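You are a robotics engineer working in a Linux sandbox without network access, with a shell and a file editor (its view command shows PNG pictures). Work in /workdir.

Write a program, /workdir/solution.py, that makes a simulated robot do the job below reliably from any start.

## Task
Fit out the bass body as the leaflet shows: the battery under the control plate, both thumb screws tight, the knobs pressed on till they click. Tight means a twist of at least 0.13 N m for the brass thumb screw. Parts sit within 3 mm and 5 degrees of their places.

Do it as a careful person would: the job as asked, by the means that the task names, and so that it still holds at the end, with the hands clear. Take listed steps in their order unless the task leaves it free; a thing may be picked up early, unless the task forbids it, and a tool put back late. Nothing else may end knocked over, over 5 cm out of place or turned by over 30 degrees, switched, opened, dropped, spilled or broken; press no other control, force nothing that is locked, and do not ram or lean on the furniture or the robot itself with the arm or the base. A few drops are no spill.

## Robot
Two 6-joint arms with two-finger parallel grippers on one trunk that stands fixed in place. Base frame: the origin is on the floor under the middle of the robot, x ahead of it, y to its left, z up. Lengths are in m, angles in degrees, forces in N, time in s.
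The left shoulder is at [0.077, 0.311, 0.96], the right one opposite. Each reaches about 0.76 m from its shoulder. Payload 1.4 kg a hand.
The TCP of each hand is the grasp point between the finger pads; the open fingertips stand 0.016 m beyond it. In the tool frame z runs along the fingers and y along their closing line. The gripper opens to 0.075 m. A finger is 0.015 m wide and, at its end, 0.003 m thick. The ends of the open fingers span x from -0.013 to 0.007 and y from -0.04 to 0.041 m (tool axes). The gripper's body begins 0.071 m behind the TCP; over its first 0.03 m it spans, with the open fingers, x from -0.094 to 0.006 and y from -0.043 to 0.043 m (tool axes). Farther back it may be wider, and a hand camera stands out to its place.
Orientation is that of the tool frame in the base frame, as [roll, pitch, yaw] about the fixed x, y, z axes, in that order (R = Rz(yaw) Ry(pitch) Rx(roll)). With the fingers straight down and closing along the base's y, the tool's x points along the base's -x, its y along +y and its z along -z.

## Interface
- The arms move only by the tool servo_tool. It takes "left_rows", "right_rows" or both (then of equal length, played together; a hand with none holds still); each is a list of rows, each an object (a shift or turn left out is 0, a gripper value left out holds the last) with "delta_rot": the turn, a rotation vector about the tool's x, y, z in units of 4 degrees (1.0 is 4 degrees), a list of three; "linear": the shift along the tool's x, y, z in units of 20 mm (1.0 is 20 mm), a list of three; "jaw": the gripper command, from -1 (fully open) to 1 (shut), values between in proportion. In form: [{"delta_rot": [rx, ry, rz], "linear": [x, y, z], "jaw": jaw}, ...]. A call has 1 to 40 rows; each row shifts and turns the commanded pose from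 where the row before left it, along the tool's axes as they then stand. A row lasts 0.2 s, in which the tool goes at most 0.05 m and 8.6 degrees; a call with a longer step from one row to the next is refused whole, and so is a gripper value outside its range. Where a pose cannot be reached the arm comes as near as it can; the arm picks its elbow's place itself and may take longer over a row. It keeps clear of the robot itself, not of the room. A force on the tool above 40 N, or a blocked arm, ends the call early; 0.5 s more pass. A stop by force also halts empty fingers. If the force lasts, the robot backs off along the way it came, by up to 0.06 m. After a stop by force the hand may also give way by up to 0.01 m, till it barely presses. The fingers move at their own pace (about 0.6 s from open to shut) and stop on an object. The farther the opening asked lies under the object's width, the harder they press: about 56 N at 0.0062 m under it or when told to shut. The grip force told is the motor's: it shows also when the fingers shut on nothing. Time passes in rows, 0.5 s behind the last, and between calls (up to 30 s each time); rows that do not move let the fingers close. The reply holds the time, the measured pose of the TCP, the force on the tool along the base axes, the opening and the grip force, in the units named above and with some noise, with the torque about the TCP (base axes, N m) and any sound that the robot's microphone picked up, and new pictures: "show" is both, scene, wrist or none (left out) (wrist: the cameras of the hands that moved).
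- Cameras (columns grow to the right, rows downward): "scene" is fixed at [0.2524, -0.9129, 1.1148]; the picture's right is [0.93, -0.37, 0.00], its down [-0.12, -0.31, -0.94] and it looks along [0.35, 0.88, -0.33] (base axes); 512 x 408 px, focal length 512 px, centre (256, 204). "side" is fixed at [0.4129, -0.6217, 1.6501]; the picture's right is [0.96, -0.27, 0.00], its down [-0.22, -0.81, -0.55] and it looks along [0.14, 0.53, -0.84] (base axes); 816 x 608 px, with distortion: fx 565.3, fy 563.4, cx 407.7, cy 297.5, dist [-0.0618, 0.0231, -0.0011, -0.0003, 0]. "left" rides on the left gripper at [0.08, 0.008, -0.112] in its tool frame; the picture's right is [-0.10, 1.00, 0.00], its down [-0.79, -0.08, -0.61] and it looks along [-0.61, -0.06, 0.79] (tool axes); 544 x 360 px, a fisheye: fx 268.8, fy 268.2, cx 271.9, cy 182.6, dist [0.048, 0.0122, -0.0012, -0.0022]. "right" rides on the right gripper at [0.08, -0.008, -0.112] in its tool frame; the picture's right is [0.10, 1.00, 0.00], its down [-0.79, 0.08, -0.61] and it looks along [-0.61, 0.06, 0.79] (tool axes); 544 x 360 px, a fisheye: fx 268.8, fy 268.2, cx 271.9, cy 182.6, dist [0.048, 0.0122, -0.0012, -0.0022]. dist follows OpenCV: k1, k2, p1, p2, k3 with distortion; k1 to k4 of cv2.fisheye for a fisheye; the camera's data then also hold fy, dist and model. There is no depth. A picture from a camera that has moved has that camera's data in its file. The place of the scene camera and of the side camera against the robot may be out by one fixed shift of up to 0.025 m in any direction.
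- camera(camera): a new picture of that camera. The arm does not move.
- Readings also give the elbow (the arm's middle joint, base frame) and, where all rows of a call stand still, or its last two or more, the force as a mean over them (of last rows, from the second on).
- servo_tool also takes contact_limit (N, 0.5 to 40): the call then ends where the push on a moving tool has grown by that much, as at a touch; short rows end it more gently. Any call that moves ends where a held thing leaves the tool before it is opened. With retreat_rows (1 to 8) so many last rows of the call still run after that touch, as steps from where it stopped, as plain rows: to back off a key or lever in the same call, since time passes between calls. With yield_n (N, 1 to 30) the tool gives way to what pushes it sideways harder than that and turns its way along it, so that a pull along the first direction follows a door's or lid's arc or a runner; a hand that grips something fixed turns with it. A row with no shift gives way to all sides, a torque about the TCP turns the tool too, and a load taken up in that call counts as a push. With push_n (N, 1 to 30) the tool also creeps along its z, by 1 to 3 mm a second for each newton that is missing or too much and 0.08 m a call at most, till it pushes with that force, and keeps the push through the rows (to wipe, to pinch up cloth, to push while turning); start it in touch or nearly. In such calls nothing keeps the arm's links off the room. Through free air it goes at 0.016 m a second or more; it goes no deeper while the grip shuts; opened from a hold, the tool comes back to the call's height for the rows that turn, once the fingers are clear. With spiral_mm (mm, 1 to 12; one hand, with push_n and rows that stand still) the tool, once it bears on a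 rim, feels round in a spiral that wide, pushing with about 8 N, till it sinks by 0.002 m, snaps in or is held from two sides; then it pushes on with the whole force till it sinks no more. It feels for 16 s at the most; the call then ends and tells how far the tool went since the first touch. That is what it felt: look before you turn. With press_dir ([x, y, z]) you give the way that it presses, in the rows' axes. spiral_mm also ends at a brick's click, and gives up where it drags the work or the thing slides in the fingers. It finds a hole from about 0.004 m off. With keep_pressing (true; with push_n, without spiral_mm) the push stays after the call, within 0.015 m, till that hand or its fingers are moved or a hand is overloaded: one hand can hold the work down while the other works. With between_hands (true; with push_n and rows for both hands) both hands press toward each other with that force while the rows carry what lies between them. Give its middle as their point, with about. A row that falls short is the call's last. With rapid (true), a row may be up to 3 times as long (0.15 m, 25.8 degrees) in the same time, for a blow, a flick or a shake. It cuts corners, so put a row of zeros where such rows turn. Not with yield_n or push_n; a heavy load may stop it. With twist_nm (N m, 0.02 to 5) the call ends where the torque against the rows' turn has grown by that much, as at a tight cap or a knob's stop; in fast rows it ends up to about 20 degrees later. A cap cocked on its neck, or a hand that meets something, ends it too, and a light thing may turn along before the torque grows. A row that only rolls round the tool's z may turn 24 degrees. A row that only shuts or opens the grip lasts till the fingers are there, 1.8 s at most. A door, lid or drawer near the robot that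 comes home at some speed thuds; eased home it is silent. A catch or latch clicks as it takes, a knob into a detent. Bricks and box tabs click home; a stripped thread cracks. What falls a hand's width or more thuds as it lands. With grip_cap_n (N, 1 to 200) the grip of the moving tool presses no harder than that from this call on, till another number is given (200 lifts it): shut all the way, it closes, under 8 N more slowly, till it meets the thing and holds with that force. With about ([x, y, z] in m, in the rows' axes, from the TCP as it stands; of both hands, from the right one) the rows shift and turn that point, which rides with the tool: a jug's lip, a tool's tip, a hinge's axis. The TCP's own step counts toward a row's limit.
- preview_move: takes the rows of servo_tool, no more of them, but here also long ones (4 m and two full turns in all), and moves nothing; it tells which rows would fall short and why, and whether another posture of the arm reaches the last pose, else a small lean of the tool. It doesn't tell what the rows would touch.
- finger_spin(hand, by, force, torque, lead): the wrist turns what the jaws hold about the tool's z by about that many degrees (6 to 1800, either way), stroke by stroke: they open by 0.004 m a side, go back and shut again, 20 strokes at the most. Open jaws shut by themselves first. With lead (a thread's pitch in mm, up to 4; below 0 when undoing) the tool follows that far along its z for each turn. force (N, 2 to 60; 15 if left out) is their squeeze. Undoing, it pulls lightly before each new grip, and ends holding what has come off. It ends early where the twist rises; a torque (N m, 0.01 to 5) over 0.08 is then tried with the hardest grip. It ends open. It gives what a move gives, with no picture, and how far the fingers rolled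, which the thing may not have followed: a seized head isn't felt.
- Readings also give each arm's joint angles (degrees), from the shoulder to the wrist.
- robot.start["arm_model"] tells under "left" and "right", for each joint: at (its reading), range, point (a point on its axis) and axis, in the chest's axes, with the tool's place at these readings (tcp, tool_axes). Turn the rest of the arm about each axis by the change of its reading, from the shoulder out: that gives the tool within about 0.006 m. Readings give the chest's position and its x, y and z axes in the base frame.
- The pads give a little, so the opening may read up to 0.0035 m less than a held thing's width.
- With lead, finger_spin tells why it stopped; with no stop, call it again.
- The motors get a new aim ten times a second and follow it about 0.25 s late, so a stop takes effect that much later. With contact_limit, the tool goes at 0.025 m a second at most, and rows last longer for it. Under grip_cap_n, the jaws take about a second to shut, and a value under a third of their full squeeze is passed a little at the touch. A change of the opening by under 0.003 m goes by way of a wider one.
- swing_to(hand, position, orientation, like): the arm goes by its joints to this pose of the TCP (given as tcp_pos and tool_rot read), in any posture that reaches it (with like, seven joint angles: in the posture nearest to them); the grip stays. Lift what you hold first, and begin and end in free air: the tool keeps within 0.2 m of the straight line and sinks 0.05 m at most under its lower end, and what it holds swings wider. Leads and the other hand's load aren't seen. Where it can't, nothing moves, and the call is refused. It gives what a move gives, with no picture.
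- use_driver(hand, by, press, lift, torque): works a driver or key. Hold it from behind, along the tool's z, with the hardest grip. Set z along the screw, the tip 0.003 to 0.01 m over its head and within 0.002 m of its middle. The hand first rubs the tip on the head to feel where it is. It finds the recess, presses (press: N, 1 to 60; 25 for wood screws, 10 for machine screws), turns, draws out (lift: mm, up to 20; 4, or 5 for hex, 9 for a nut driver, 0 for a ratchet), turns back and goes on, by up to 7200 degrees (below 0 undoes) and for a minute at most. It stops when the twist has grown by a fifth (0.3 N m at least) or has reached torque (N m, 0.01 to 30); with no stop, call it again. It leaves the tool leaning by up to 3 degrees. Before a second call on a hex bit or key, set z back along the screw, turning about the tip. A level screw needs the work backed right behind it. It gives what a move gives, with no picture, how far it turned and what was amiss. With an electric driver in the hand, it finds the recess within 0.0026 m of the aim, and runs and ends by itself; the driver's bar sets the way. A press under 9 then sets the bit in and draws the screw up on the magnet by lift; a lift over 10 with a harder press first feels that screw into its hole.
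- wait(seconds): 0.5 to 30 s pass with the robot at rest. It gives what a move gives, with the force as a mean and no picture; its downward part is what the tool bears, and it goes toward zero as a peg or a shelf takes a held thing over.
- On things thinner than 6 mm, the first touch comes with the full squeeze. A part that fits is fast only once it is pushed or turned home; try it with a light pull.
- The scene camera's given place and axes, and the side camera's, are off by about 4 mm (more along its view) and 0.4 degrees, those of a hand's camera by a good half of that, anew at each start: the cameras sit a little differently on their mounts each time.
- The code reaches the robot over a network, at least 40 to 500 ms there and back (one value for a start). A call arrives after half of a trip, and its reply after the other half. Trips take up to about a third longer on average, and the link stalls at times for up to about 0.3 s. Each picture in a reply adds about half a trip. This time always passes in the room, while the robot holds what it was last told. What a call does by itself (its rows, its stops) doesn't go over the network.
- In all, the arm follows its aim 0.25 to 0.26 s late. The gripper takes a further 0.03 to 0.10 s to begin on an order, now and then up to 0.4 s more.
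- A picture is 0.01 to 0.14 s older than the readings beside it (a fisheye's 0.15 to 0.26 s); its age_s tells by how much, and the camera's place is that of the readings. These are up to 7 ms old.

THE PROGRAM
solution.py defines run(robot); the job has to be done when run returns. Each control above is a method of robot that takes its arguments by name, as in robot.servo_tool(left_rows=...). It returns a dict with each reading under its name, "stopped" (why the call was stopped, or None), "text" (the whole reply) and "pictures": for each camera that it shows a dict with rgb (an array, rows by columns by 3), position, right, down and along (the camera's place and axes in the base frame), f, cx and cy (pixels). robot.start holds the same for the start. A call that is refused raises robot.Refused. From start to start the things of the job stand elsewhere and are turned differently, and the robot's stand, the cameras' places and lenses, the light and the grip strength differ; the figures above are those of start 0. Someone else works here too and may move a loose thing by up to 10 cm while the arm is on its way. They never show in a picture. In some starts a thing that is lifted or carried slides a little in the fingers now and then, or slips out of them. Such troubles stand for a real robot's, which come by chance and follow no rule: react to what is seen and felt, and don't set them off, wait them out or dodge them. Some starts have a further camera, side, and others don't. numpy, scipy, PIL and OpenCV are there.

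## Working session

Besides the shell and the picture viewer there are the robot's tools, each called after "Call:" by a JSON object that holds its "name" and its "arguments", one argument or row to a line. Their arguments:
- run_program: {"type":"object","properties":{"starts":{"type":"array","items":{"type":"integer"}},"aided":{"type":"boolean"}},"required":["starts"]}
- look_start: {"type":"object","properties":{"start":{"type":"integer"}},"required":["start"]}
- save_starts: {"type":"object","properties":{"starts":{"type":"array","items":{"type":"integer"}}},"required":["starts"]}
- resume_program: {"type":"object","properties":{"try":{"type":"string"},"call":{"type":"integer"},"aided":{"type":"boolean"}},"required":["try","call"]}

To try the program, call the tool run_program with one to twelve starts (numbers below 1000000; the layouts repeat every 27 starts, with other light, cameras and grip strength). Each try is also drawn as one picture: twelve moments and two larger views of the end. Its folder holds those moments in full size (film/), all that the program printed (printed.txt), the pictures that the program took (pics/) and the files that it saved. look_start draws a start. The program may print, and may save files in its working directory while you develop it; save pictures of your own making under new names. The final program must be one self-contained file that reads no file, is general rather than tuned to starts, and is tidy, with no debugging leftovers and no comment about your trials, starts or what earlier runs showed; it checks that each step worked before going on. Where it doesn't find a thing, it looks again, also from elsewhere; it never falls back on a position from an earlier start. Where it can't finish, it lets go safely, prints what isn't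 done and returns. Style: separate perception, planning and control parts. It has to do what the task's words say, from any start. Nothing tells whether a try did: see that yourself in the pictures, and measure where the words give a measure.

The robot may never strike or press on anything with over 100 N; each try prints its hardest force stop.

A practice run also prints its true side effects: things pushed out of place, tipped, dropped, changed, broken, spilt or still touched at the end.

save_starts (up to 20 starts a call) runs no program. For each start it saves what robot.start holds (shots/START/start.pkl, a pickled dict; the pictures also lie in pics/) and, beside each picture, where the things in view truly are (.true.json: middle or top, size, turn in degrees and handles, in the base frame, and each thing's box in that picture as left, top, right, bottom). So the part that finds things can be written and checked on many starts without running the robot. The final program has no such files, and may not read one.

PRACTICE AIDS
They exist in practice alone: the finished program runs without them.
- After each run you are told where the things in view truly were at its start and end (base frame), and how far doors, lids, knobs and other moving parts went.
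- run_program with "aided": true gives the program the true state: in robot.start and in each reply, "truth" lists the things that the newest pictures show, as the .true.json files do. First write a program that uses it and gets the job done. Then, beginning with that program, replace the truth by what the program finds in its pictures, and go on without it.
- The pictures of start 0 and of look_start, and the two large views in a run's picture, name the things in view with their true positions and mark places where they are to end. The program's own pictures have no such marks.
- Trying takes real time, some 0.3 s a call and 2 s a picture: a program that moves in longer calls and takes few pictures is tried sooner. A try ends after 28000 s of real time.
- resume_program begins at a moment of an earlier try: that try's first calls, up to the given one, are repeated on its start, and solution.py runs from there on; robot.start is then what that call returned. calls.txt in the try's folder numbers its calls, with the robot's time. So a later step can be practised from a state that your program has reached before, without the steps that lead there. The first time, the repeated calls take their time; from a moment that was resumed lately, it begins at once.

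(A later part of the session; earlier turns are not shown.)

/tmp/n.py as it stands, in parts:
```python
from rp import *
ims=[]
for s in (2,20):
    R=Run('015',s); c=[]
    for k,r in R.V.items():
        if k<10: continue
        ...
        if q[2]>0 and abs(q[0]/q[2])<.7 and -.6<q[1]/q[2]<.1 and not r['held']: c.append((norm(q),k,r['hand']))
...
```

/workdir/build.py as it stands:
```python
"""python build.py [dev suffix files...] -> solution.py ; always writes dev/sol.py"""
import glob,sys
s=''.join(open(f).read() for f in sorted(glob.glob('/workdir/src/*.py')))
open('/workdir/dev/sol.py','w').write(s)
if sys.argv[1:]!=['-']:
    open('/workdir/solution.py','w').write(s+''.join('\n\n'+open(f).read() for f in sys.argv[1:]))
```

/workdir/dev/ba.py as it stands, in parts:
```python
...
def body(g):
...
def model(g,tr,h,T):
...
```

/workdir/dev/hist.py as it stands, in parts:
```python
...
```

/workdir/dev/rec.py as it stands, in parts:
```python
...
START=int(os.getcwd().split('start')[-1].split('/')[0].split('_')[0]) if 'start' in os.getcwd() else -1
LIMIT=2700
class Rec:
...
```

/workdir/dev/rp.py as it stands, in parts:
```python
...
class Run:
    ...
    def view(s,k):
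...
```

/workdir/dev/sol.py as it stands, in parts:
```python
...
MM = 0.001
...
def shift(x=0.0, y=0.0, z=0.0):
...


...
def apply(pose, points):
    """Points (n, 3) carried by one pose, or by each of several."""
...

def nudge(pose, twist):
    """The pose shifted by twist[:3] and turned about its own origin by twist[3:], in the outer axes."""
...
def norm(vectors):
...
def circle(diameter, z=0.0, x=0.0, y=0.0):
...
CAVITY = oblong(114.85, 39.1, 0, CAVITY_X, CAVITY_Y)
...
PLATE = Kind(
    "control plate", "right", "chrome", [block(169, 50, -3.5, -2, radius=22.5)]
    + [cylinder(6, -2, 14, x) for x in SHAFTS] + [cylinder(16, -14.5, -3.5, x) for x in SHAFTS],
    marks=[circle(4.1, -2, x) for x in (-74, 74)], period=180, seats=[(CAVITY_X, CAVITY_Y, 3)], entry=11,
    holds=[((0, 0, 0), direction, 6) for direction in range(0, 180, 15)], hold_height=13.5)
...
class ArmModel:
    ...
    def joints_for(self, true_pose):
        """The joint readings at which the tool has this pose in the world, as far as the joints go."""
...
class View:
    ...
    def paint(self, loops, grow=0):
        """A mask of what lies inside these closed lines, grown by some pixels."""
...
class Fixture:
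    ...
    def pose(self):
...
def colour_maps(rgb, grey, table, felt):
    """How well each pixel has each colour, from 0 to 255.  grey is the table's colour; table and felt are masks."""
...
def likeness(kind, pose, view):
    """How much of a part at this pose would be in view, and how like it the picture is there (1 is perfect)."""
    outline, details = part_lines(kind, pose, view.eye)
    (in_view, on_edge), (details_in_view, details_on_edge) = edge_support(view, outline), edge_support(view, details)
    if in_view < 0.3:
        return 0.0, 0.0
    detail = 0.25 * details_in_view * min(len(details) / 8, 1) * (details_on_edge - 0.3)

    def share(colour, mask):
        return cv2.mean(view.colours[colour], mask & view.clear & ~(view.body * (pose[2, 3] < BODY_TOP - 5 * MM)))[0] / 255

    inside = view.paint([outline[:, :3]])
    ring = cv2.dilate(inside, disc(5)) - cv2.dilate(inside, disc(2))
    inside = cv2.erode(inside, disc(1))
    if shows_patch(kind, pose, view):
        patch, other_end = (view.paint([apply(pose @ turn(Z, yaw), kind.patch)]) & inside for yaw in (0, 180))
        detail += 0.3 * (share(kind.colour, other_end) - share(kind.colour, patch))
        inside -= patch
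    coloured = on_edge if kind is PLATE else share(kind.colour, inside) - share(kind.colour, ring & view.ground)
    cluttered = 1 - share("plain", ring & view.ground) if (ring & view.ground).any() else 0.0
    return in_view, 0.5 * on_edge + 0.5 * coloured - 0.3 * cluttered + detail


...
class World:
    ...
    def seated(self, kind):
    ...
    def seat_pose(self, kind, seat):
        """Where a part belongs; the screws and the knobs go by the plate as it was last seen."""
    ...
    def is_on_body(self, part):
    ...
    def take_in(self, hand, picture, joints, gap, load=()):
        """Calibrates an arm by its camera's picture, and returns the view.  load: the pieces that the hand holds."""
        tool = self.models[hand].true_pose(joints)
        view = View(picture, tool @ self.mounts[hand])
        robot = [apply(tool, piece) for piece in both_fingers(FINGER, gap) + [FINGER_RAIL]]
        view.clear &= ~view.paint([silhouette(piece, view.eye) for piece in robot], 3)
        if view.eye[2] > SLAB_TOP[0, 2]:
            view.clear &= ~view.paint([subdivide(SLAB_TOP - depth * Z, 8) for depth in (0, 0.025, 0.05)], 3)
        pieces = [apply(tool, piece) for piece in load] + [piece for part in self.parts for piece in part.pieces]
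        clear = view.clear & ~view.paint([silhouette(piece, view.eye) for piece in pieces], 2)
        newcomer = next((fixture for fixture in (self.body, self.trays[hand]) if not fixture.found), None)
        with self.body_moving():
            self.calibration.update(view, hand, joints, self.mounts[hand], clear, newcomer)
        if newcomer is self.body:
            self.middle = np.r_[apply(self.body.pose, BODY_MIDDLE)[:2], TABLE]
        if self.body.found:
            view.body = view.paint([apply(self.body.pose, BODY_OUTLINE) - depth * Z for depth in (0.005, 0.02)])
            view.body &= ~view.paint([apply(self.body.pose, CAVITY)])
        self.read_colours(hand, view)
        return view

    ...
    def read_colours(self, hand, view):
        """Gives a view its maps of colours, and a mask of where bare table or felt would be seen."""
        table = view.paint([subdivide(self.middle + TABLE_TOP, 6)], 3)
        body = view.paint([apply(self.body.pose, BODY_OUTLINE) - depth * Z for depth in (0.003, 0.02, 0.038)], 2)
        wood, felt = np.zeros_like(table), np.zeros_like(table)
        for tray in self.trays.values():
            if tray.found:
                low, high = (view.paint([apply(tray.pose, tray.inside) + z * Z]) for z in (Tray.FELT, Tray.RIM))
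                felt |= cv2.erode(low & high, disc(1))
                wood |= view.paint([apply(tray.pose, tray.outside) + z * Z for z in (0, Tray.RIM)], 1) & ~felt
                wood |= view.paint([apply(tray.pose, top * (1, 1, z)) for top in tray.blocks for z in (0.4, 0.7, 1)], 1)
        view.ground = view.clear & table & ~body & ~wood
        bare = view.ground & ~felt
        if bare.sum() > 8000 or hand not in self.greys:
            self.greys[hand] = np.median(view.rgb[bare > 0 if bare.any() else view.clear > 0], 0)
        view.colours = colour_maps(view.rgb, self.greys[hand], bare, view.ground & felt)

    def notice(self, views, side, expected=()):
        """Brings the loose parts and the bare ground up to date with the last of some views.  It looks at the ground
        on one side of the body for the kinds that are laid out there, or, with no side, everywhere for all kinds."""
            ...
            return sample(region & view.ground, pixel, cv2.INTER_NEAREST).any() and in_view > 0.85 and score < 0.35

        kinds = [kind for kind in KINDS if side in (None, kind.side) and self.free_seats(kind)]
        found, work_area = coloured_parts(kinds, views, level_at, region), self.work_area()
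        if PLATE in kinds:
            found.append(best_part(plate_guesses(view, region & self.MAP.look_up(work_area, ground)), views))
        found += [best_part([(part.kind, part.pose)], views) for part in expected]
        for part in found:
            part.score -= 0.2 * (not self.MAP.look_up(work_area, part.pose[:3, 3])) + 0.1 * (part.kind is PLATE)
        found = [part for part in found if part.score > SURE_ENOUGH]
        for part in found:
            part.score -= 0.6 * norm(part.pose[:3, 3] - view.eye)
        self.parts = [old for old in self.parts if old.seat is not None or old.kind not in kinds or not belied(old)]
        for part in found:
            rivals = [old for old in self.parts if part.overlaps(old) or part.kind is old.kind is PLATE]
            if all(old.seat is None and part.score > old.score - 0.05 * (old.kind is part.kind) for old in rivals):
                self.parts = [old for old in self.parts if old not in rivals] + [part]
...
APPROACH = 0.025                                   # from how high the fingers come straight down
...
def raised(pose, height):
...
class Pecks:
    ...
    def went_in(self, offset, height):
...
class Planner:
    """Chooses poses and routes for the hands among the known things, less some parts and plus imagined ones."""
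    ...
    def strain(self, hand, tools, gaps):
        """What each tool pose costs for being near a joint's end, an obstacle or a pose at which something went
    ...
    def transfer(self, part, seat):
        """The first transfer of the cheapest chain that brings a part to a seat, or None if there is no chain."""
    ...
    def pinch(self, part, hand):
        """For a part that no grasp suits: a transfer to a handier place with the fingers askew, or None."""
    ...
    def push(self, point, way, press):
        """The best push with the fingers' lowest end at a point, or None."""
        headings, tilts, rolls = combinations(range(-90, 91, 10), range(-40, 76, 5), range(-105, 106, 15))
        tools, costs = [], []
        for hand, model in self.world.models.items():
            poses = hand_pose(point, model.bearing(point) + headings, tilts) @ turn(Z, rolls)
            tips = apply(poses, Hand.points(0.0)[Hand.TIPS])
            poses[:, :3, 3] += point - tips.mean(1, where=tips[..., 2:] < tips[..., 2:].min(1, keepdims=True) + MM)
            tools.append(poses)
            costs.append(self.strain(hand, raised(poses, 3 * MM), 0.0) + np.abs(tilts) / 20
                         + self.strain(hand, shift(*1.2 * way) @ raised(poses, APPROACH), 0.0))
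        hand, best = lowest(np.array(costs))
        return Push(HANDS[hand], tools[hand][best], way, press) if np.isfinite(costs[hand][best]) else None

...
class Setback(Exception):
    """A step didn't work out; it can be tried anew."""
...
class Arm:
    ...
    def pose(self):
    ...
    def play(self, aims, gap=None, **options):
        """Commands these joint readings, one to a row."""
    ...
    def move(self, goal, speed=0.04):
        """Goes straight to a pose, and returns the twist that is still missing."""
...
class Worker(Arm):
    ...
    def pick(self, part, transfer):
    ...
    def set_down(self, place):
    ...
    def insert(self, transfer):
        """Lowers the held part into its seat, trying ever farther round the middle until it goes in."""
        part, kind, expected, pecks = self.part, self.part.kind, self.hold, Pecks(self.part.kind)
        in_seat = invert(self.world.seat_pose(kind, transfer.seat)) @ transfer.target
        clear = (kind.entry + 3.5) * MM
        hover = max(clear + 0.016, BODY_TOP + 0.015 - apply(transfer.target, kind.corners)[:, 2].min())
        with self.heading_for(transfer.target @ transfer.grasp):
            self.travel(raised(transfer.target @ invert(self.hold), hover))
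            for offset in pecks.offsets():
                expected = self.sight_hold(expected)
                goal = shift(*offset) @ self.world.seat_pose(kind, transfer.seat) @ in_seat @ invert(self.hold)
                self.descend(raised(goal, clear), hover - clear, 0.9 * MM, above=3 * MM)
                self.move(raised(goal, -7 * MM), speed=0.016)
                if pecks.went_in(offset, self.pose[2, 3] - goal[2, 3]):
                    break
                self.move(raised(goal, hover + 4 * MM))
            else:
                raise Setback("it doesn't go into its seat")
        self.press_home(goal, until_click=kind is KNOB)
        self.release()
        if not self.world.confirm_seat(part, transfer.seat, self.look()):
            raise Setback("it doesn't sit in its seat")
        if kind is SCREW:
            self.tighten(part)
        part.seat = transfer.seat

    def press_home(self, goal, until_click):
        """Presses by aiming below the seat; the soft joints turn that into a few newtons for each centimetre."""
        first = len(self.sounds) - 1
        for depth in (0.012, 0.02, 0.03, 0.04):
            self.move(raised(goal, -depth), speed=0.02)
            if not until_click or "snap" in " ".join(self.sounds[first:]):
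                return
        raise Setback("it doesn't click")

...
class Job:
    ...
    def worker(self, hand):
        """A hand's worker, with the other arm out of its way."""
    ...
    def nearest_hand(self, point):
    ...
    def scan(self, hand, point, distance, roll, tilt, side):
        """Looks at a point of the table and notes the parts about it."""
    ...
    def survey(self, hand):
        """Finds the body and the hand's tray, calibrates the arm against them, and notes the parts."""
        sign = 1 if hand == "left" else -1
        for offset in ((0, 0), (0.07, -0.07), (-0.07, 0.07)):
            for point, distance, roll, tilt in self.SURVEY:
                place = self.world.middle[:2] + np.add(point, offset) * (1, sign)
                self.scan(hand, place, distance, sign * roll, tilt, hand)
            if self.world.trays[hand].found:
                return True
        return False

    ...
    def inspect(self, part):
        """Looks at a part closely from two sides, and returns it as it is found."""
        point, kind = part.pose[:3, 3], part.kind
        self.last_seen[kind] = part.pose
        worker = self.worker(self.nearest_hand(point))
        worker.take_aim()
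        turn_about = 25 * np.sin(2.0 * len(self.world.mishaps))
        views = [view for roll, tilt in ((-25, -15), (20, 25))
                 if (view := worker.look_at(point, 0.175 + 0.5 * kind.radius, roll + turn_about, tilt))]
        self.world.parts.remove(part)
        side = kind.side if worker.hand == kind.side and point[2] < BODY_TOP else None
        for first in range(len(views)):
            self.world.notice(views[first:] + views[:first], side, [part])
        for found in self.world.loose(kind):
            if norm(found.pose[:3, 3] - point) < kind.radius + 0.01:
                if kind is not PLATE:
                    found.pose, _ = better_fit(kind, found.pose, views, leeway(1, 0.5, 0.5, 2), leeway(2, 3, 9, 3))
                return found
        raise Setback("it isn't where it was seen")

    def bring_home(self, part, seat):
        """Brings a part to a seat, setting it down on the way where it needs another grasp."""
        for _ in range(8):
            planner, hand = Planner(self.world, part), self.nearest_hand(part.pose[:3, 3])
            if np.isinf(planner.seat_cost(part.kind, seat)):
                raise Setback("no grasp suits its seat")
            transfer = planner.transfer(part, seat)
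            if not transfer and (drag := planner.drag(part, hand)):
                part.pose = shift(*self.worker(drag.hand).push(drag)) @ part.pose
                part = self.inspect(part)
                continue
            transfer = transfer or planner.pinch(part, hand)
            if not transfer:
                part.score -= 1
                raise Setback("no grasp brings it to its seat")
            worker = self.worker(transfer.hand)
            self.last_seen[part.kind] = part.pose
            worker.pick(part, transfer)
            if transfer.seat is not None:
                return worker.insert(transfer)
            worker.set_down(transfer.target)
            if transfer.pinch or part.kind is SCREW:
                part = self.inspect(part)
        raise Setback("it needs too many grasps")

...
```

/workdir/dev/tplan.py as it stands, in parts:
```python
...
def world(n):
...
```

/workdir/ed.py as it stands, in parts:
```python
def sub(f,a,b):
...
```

```bash
cd /workdir && cat ed.py; cat > e.py <<'E'
from ed import *
sub(45,"        if newcomer is self.body:\n","        if newcomer is self.body and self.body.found:\n")
sub(45," + 0.1 * (part.kind is PLATE)","")
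sub(40,"coloured = on_edge if kind is PLATE else","coloured = details_on_edge if kind is PLATE else")
sub(45,"""        view.colours = colour_maps(view.rgb, self.greys[hand], bare, view.ground & felt)
""","""        view.colours = colour_maps(view.rgb, self.greys[hand], bare, view.ground & felt)
        if not self.seated(PLATE):
            view.colours["black"][view.paint([apply(self.body.pose, CAVITY)], 2) > 0] = 0
""")
sub(70,"""        sign = 1 if hand == "left" else -1
""","""        sign = 1 if hand == "left" else -1
        for offset in itertools.product((-0.11, -0.17, -0.03), (-0.05, -0.14, 0.05)):
            if not self.world.body.found:
                self.scan(hand, self.world.middle[:2] + offset, 0.33, 0, 0, hand)
""")
sub(70,"""        raise Setback("it isn't where it was seen")
""","""        self.world.mishaps.append(worker.pose)
        raise Setback("it isn't where it was seen")

    def make_room(self, part, seat):
        \"\"\"Takes away the nearest other loose part, if one lies beside the seat that a part is meant for.\"\"\"
        point = self.world.seat_pose(part.kind, seat)[:3, 3]
        others = {other: norm(other.pose[:3, 3] - point) for other in self.world.parts
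                  if other.seat is None and other is not part and self.world.is_on_body(other)}
        if others:
            other, hand = self.inspect(min(others, key=others.get)), self.nearest_hand(point)
            if transfer := Planner(self.world, other).pinch(other, hand):
                self.worker(hand).pick(other, transfer)
                self.worker(hand).set_down(transfer.target)
""")
sub(70,"""                raise Setback("no grasp suits its seat")""","""                self.make_room(part, seat)
                raise Setback("no grasp suits its seat")""")
sub(65,"""                if pecks.went_in(offset, self.pose[2, 3] - goal[2, 3]):
                    break
""","""                if any(pecks.went_in(offset, height) for height in self.feel_about(goal, clear + MM)):
                    break
""")
sub(65,"""                self.move(raised(goal, -7 * MM), speed=0.016)
""","")
sub(65,"""    def press_home(self""","""    def feel_about(self, goal, highest):
        \"\"\"Pushes down toward a pose and then, unless it stands too high, rubs round in growing circles, of which the
        joints' friction passes on only a part.  Gives the height above the pose after each of these.\"\"\"
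        self.move(raised(goal, -7 * MM), speed=0.016)
        yield (height := self.pose[2, 3] - goal[2, 3])
        for diameter in (9, 12, 16) if height < highest else ():
            ring = circle(diameter, -7)[::2]
            self.play(self.model.joints_for(nudge(goal, self.trim + np.pad(ring, ((0, 0), (0, 3))))))
            yield self.pose[2, 3] - goal[2, 3]

    def press_home(self""")
E
python e.py; sed -i 's/LIMIT=2700/LIMIT=5800/' dev/rec.py; python build.py dev/rec.py dev/trace.py; N=5000 W=200 ./tt 018 6 'inspect|found|PICK|PRINT|RUB|gripped|!' | tail -n +12 | head -40;  N=3000 W=200 ./tt 018 18 'inspect|found|PICK|PUSH|gone|PRINT|!|MOVED' | head -30; cd dev; python hist.py 018 18 'long|tray'
```

```text
def sub(f,a,b):
    import glob; f=glob.glob('/workdir/src/%s*'%f)[0] if isinstance(f,int) else f
    s=open(f).read(); assert s.count(a)==1,(f,a,s.count(a)); open(f,'w').write(s.replace(a,b))
def between(f,a,b,new):
    "replaces from marker a up to (not including) marker b (None = end)"
    import glob; f=glob.glob('/workdir/src/%s*'%f)[0] if isinstance(f,int) else f
    s=open(f).read(); i=s.index(a); j=s.index(b,i+1) if b else len(s); open(f,'w').write(s[:i]+new+s[j:])
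118 PRINT control plate: fitted
118 == inspect screw(541,-351,730 y0 t179 s0.78)
124 found screw(536,-357,730 y0 t0 s0.72) TRUE [-3.3 0.8 -0.4] yaw+48 tilt0 z0.730
124 == inspect screw(544,-111,730 y0 t179 s0.77)
129 found screw(545,-109,729 y0 t179 s0.76) TRUE [-1.4 -1. 0.4] yaw+108 tilt180 z0.730
129 PICK screw r seat None w4 r0.52 t54 j6:-75 m30 > r0.31 t-36 j6:37 m24 [-0. -1.5 -11. ] [344. -396. 733.8]
138 gripped 2.4 20.9
148 == inspect screw(344,-396,733 y-170 t89 s0.76)
153 found screw(347,-396,732 y-169 t89 s0.71) TRUE [-2.9 1.1 -2.6] yaw+179 tilt90 z0.730
153 PICK screw r seat 0 w20 r0.30 t48 j6:78 m36 > r0.51 t-42 j6:100 m17 [0. 0. 7.9] [489.9 -18.1 769.1]
162 gripped 18.4 50.8
175 RUB 5 [1. -1.7] [1.5 -1.4 2.9] [1.6 -1. 3.1] [2.3 -2.2 2.9] [2.6 -2.5 2.8] [2.7 -2.7 2.8] [2.8 -2.6 2.9] [1.2 -0.5 2.8] [(0.77, 0)]
189 RUB 8 [0.4 2. ] [2.9 5.4 7.2] [4.1 4.5 7.6] [4. 4.1 7.6] [3.1 4.1 7.5] [3. 3.6 7.4] [4.2 2.8 7.3] [4.7 2.4 7.7] [4. 5.8 7.5] [(0.775, 2)]
196 ! servo_tool {'the right tool went since the first touch': [-0.0002, 0.0001, -0.0017]}
196 RUB spiral [-1.6 -1.1] [-0.1 1.9 7.6] [-1.5 4.2 2.7] [(0.774, 14)]
214 RUB 12 [2. -0.3] [4.4 2.6 7.5] [6.5 3. 7.5] [5.9 2.3 7.8] [7.1 2. 7.3] [12.3 -4.2 5.2] [10.2 -2.2 7.1] [9.8 -0.8 7.7] [(0.775, 2)]
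225 RUB 3 [-1.3 1.5] [1. 5.4 7.6] [0.5 2.8 7.8] [1.1 1.9 7.5] [0.8 2. 7.4] [0.9 1.4 7.8] [2.6 3.3 7.2] [(0.775, 1)]
237 RUB 5 [-0.1 -2. ] [2.2 -2.1 3. ] [2. -1.6 3. ] [2.9 -3. 3. ] [2.9 -3. 3. ] [3. -3.2 2.8] [3.1 -3.2 2.8] [2.1 -1.9 2.9] [(0.77, 0)]
250 RUB 8 [1.4 1.4] [5.2 4.1 7.5] [6.4 3.2 7.7] [5.9 3.4 7.5] [5.9 2.6 7.8] [6.4 2.8 7.8] [6.4 2.1 7.7] [8.7 1.1 7.7] [7. 4.4 7.6] [(0.775, 3)]
257 ! servo_tool {'the right tool went since the first touch': [-0.0005, -0.0014, -0.0017]}
257 RUB spiral [-2. -0.1] [0.3 2.6 7.2] [-0.5 1.5 2.6] [(0.774, 15)]
275 RUB 12 [1.5 -1.3] [5.1 0.8 7.2] [6.9 0.9 7.5] [6.4 0.8 7. ] [7.6 -0.6 7.5] [12.6 -4.3 5.3] [12.9 -6.2 4.8] [11.1 -4.1 5.3] [(0.772, 3)]
286 RUB 3 [-0.3 2. ] [1.3 5.7 7.1] [-0.1 4.7 8.3] [1. 3.5 7.7] [1.2 2.6 7.4] [1.4 2.7 7.7] [1.4 7.1 7.7] [(0.775, 3)]
297 RUB 5 [-1.1 -1.6] [2.2 0.9 7.3] [1.6 0.1 7.6] [2.1 -0.9 7.8] [4.5 -2.9 5. ] [3.7 -3.3 3.1] [2.2 -0.9 2.6] [(0.77, 0)]
310 RUB 8 [2. 0.4] [2.3 -0.4 3.1] [2.8 -0.9 2.9] [3. -1. 2.6] [3.3 -1.3 2.8] [4. -2.5 2.5] [3.9 -2. 2.6] [4. -2. 2.3] [2.5 -0.5 2.8] [(0.77, 0)]
317 ! servo_tool {'the right tool went since the first touch': [0.0002, -0.0001, -0.0015]}
317 RUB spiral [-1.7 1. ] [-0.3 6. 7. ] [-0.6 6.8 2.8] [(0.775, 14)]
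334 RUB 12 [0.6 -1.9] [2.8 1. 4.8] [3.9 0.1 4.4] [4. -0.2 4.3] [2.4 -1.6 2.2] [2.6 -1.6 1.8] [1. -0.1 2.3] [(0.77, 0)]
345 RUB 3 [0.8 1.8] [1.3 1.5 3.1] [1.1 1.4 2.4] [1.6 0.5 2.8] [1.9 0.1 2.6] [2.1 0.1 2.6] [0.7 1.9 2.3] [(0.77, 0)]
355 RUB 5 [-1.8 -0.8] [-0.2 1.8 6.9] [0.3 0.7 7.4] [1. -0.5 5.8] [2.2 -0.5 2.6] [1.1 1.1 2.9] [(0.77, 0)]
368 RUB 8 [1.9 -0.7] [2.8 -0.4 2.8] [3. -0.8 2.2] [3.1 -0.9 2.4] [3.2 -0.9 2.3] [3.3 -1. 2.3] [3.5 -1.1 2.2] [3.5 -1.1 2.1] [2. 0.6 2.3] [(0.77, 0)]
375 ! servo_tool {'the right tool went since the first touch': [-0.0001, -0.0004, -0.0016]}
375 RUB spiral [-0.9 1.8] [1. 4.4 6.6] [1.5 6. 2.1] [(0.775, 13)]
393 RUB 12 [-0.5 -1.9] [1.3 0. 4.6] [2.4 -0.7 4. ] [2.8 -1.6 4.2] [3.1 -2.4 4.1] [3.1 -3.6 1.8] [3.1 -3.6 1.5] [1. -1.5 2.1] [(0.77, 0)]
404 RUB 3 [1.7 1.1] [4.3 3.5 6.4] [3.8 2.4 6.8] [3.5 1.8 6.9] [4.7 2.1 6.6] [5.1 1.6 6.6] [5. 5. 6.4] [(0.775, 1)]
416 RUB 5 [-2. 0.3] [0.6 2.6 6.4] [0.8 1.6 6.5] [1. 1.2 6.6] [1. -0. 6.8] [0.8 -0.2 6.7] [1.5 -0.5 6.9] [2. 1.9 6.8] [(0.775, 2)]
429 RUB 8 [1.2 -1.6] [2. -1.8 2. ] [2.8 -2.6 1.9] [3. -2.9 1.6] [2.9 -2.7 1.8] [3. -2.7 1.8] [3.1 -2.9 1.7] [3.2 -2.9 1.6] [1.5 -0.6 2.2] [(0.77, 0)]
436 ! servo_tool {'the right tool went since the first touch': [0.0015, 0.0008, -0.0012]}
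436 RUB spiral [0.2 2. ] [1.2 4.6 6.3] [3.6 7.5 1.8] [(0.775, 11)]
453 RUB 12 [-1.5 -1.4] [0.3 1. 6.2] [2.8 1. 5.8] [2.4 -0. 5.9] [3.3 -1.8 3.7] [2.7 -3.8 1.3] [0.8 -1.6 1.5] [(0.77, 0)]
5 look l 160/170 | MOVED [484.4 -43.5 -0.9 0. 0. 0. 0. 0. 0. ]
7 look l 181/182 | 182/182 69/168 | MOVED [1.4 3.6 -0.6 0. 0. 0. 0. 0. 0. ]
11 look l 135/136 | 134/136 104/116 | MOVED [-1.3 0.5 -0.5 544.9 230.2 -0.1 0. 0. 0. ]
21 == inspect saddle(776,155,727 y3 t0 s0.88)
26 found saddle(774,152,727 y3 t0 s0.90) TRUE [1.1 0.3 -0.3] yaw+0 tilt0 z0.727
26 PUSH l r0.73 t70 j6:81 m6 [-75. 37.7 -0. ]
41 gone [-78. 38.7 -0. ]
41 == inspect saddle(729,290,727 y109 t0 s1.00)
44 look l 0/0 12/18 | MOVED [-0.1 0. -0. -4. 0.9 0.9 0. 0. 0. ]
46 found saddle(729,290,728 y107 t0 s0.76) TRUE [0.4 -3.4 -1.4] yaw+1 tilt0 z0.727
46 == inspect saddle(743,172,727 y179 t0 s0.65)
51 found saddle(742,169,727 y-178 t0 s0.96) TRUE [0.1 -0.1 0.3] yaw+0 tilt0 z0.728
51 PICK saddle l seat 0 w15 r0.69 t54 j6:-10 m2 > r0.51 t54 j6:-41 m47 [0. 0. 11.4] [417.9 -65.7 772.2]
88 ! servo_tool {'stopped': 'stopped in row 3 (left hand): it sank and bears again, or is held from two sides; the commanded pose is now the measured one', 'the left tool went since the first touch': 
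139 ! servo_tool {'the left tool went since the first touch': [0.0006, -0.001, -0.0002]}
196 ! servo_tool {'the left tool went since the first touch': [0.0004, -0.0006, -0.0006]}
208 ! servo_tool {'stopped': 'stopped in row 2 (left hand): the force on the tool passed its limit at 40 N (the readings are from after the stop); the commanded pose is now the measured one', 'stopped
208 PRINT stopped in row 2 (left hand): the force on the tool passed its limit at 40 N (the readings are from after the stop); the commanded pose is now the measured one
251 ! servo_tool {'the left tool went since the first touch': [0.0014, -0.0012, 0.0001]}
302 ! servo_tool {'the left tool went since the first touch': [0.0022, -0.0011, 0.0004]}
0 [653, 229, 737, 0, 0]; 44 [622, 245, 737, -34, 0]; 
```

```bash
cd /workdir && cat > e.py <<'E'
from ed import *
sub(50,"""            costs.append(self.strain(hand, raised(poses, 3 * MM), 0.0) + np.abs(tilts) / 20
                         + self.strain(hand, shift(*1.2 * way) @ raised(poses, APPROACH), 0.0))
""","""            start, end, leaving = (self.strain(hand, shift(*share * way) @ raised(poses, height), 0.0)
                                   for share, height in ((0, 3 * MM), (1, 3 * MM), (1.2, APPROACH)))
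            costs.append(start + np.minimum(end, 8) + leaving + np.abs(tilts) / 20)
""")
E
python e.py; python build.py dev/rec.py dev/trace.py; cd dev; cat mock.py | head -70; time timeout 550 python mock.py '[19]' 0.003 0.05 2>&1 | tail -20
```

```text
"control-flow smoke test with an ideal fake robot and stubbed perception: mock.py layouts p_stop p_slip"
import sol; from tplan import *; import random,traceback
PS,PL=float(sys.argv[2]),float(sys.argv[3])
class Fake:
    class Refused(Exception): pass
    def __init__(s,n):
        s.start=pickle.load(open(f'../shots/{n}/start.pkl','rb')); s.start.setdefault('text',''); s.T={h:read_tool(s.start,h) for h in HANDS}; s.g={h:.075 for h in HANDS}; s.w=0; s.n=0; s.legs=0; s.rows=0
    def rep(s,stop=None):
        r={'stopped':stop,'text':'commanded pose is now the measured one' if stop else '','pictures':s.start['pictures'],'heard':'snap'}; s.n+=1
        for h in HANDS: r.update({h+'_tcp_pos':s.T[h][:3,3].tolist(),h+'_tool_rot':Rotation.from_matrix(s.T[h][:3,:3]).as_euler('xyz',True).tolist(),h+'_finger_gap':s.g[h],h+'_wrist_torque':[0,0,.4*(s.g[h]<.02 and random.random()<.4)],h+'_wrist_force':[0,0,0]})
        return r
    def swing_to(s,**k): return s.rep()
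    def servo_tool(s,**k):
        for h in HANDS:
            assert len(k.get(h+'_rows',[]))<=40
            for r in k.get(h+'_rows',[]):
                assert norm(r['linear'])<=2.5 and norm(r['delta_rot'])<=2.15,r; s.rows+=1
                s.T[h]=s.T[h]@make_pose(rotation_of(np.radians(r['delta_rot'])*4),np.array(r['linear'])*.02)
                if 'jaw' in r: assert -1<=r['jaw']<=1; s.g[h]=max((1-r['jaw'])/2*.075,min(s.w,s.g[h]))
            if h+'_rows' in k and s.g[h]==s.w and random.random()<PL: s.g[h]=0; return s.rep('slip')
        return s.rep('force' if random.random()<PS else None)
def wrapm(o,n,f):
    old=getattr(o,n); setattr(o,n,lambda *a,**k:(f(*a,**k),old(*a,**k))[1])
wrapm(Worker,'pick',lambda a,p,t:setattr(a.robot,'w',max(t.width-.002,.002))); wrapm(Worker,'grip_head',lambda a,*t:setattr(a.robot,'w',.018)); wrapm(Worker,'push',lambda a,*t:setattr(a.robot,'w',-1))
World.take_in=lambda *a:'view'; sol.fit_part=lambda k,g,*a:g; sol.likeness=lambda *a:(1,.9)
def notice(W,views,side,expected=()):
    W.parts+=[p for p in expected if p not in W.parts]
    if not expected and random.random()<.3: W.parts+=[p for p in W.all if p not in W.parts]
World.notice=notice
sol.print=lambda *a: None if 'fitted' in a[0] and 'All' not in a[0] else print(*a,end=' | ')
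for n in eval(sys.argv[1]):
    random.seed(n); R=Fake(n%27); W=world(n%27); W.all=list(W.parts); W0=sol.World; t=time.time()
    class Pre(W0):
        def __new__(c,s): return W
    sol.World=Pre; print(n,end=' ')
    try: sol.run(R)
    except Exception: traceback.print_exc()
    sol.World=W0; print(R.n,'calls',R.rows,'rows %ds'%(time.time()-t),flush=True)
19 saddle: slip | saddle: slip | saddle: slip | long pickup: slip | thumb rest: force | thumb rest: slip | battery: slip | battery: no grasp brings it to its seat | battery: no grasp brings it to its seat | battery: no grasp brings it to its seat | battery: no grasp brings it to its seat | battery: no grasp brings it to its seat | battery: no grasp brings it to its seat | battery: no grasp brings it to its seat | battery: force | battery: no grasp brings it to its seat | battery: no grasp brings it to its seat | NOT DONE: 1 x battery, 1 x control plate, 2 x thumb screw, 3 x knob | 533 calls 3597 rows 41s
real	0m41.849s
user	0m38.091s
sys	0m3.788s
```

```bash
cd /workdir/dev; sed "s/^for n in eval/wrapm(Planner,'pinch',lambda P,p,h:print('PINCH',p.kind.name,p.pose[:3,3].round(4),tilt_of(p.pose),np.isfinite(P.grasp_costs(p.kind,p.pose,PICK_SPARE)).sum(),len(P.world.mishaps)))\nfor n in eval/" mock.py > n.py; timeout 550 python n.py '[19]' 0.003 0.05 2>&1 | head -4 | cut -c1-400
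```

```text
19 saddle: slip | saddle: slip | saddle: slip | long pickup: slip | thumb rest: force | thumb rest: slip | battery: slip | PINCH battery [ 0.36 -0.19  0.72] 1.5344191370284065e-05 0 4
battery: no grasp brings it to its seat | PINCH battery [ 0.36 -0.19  0.72] 1.5344191370284065e-05 0 4
battery: no grasp brings it to its seat | PINCH battery [ 0.36 -0.19  0.72] 1.5344191370284065e-05 0 4
battery: no grasp brings it to its seat | PINCH battery [ 0.36 -0.19  0.72] 1.5344191370284065e-05 0 4
```

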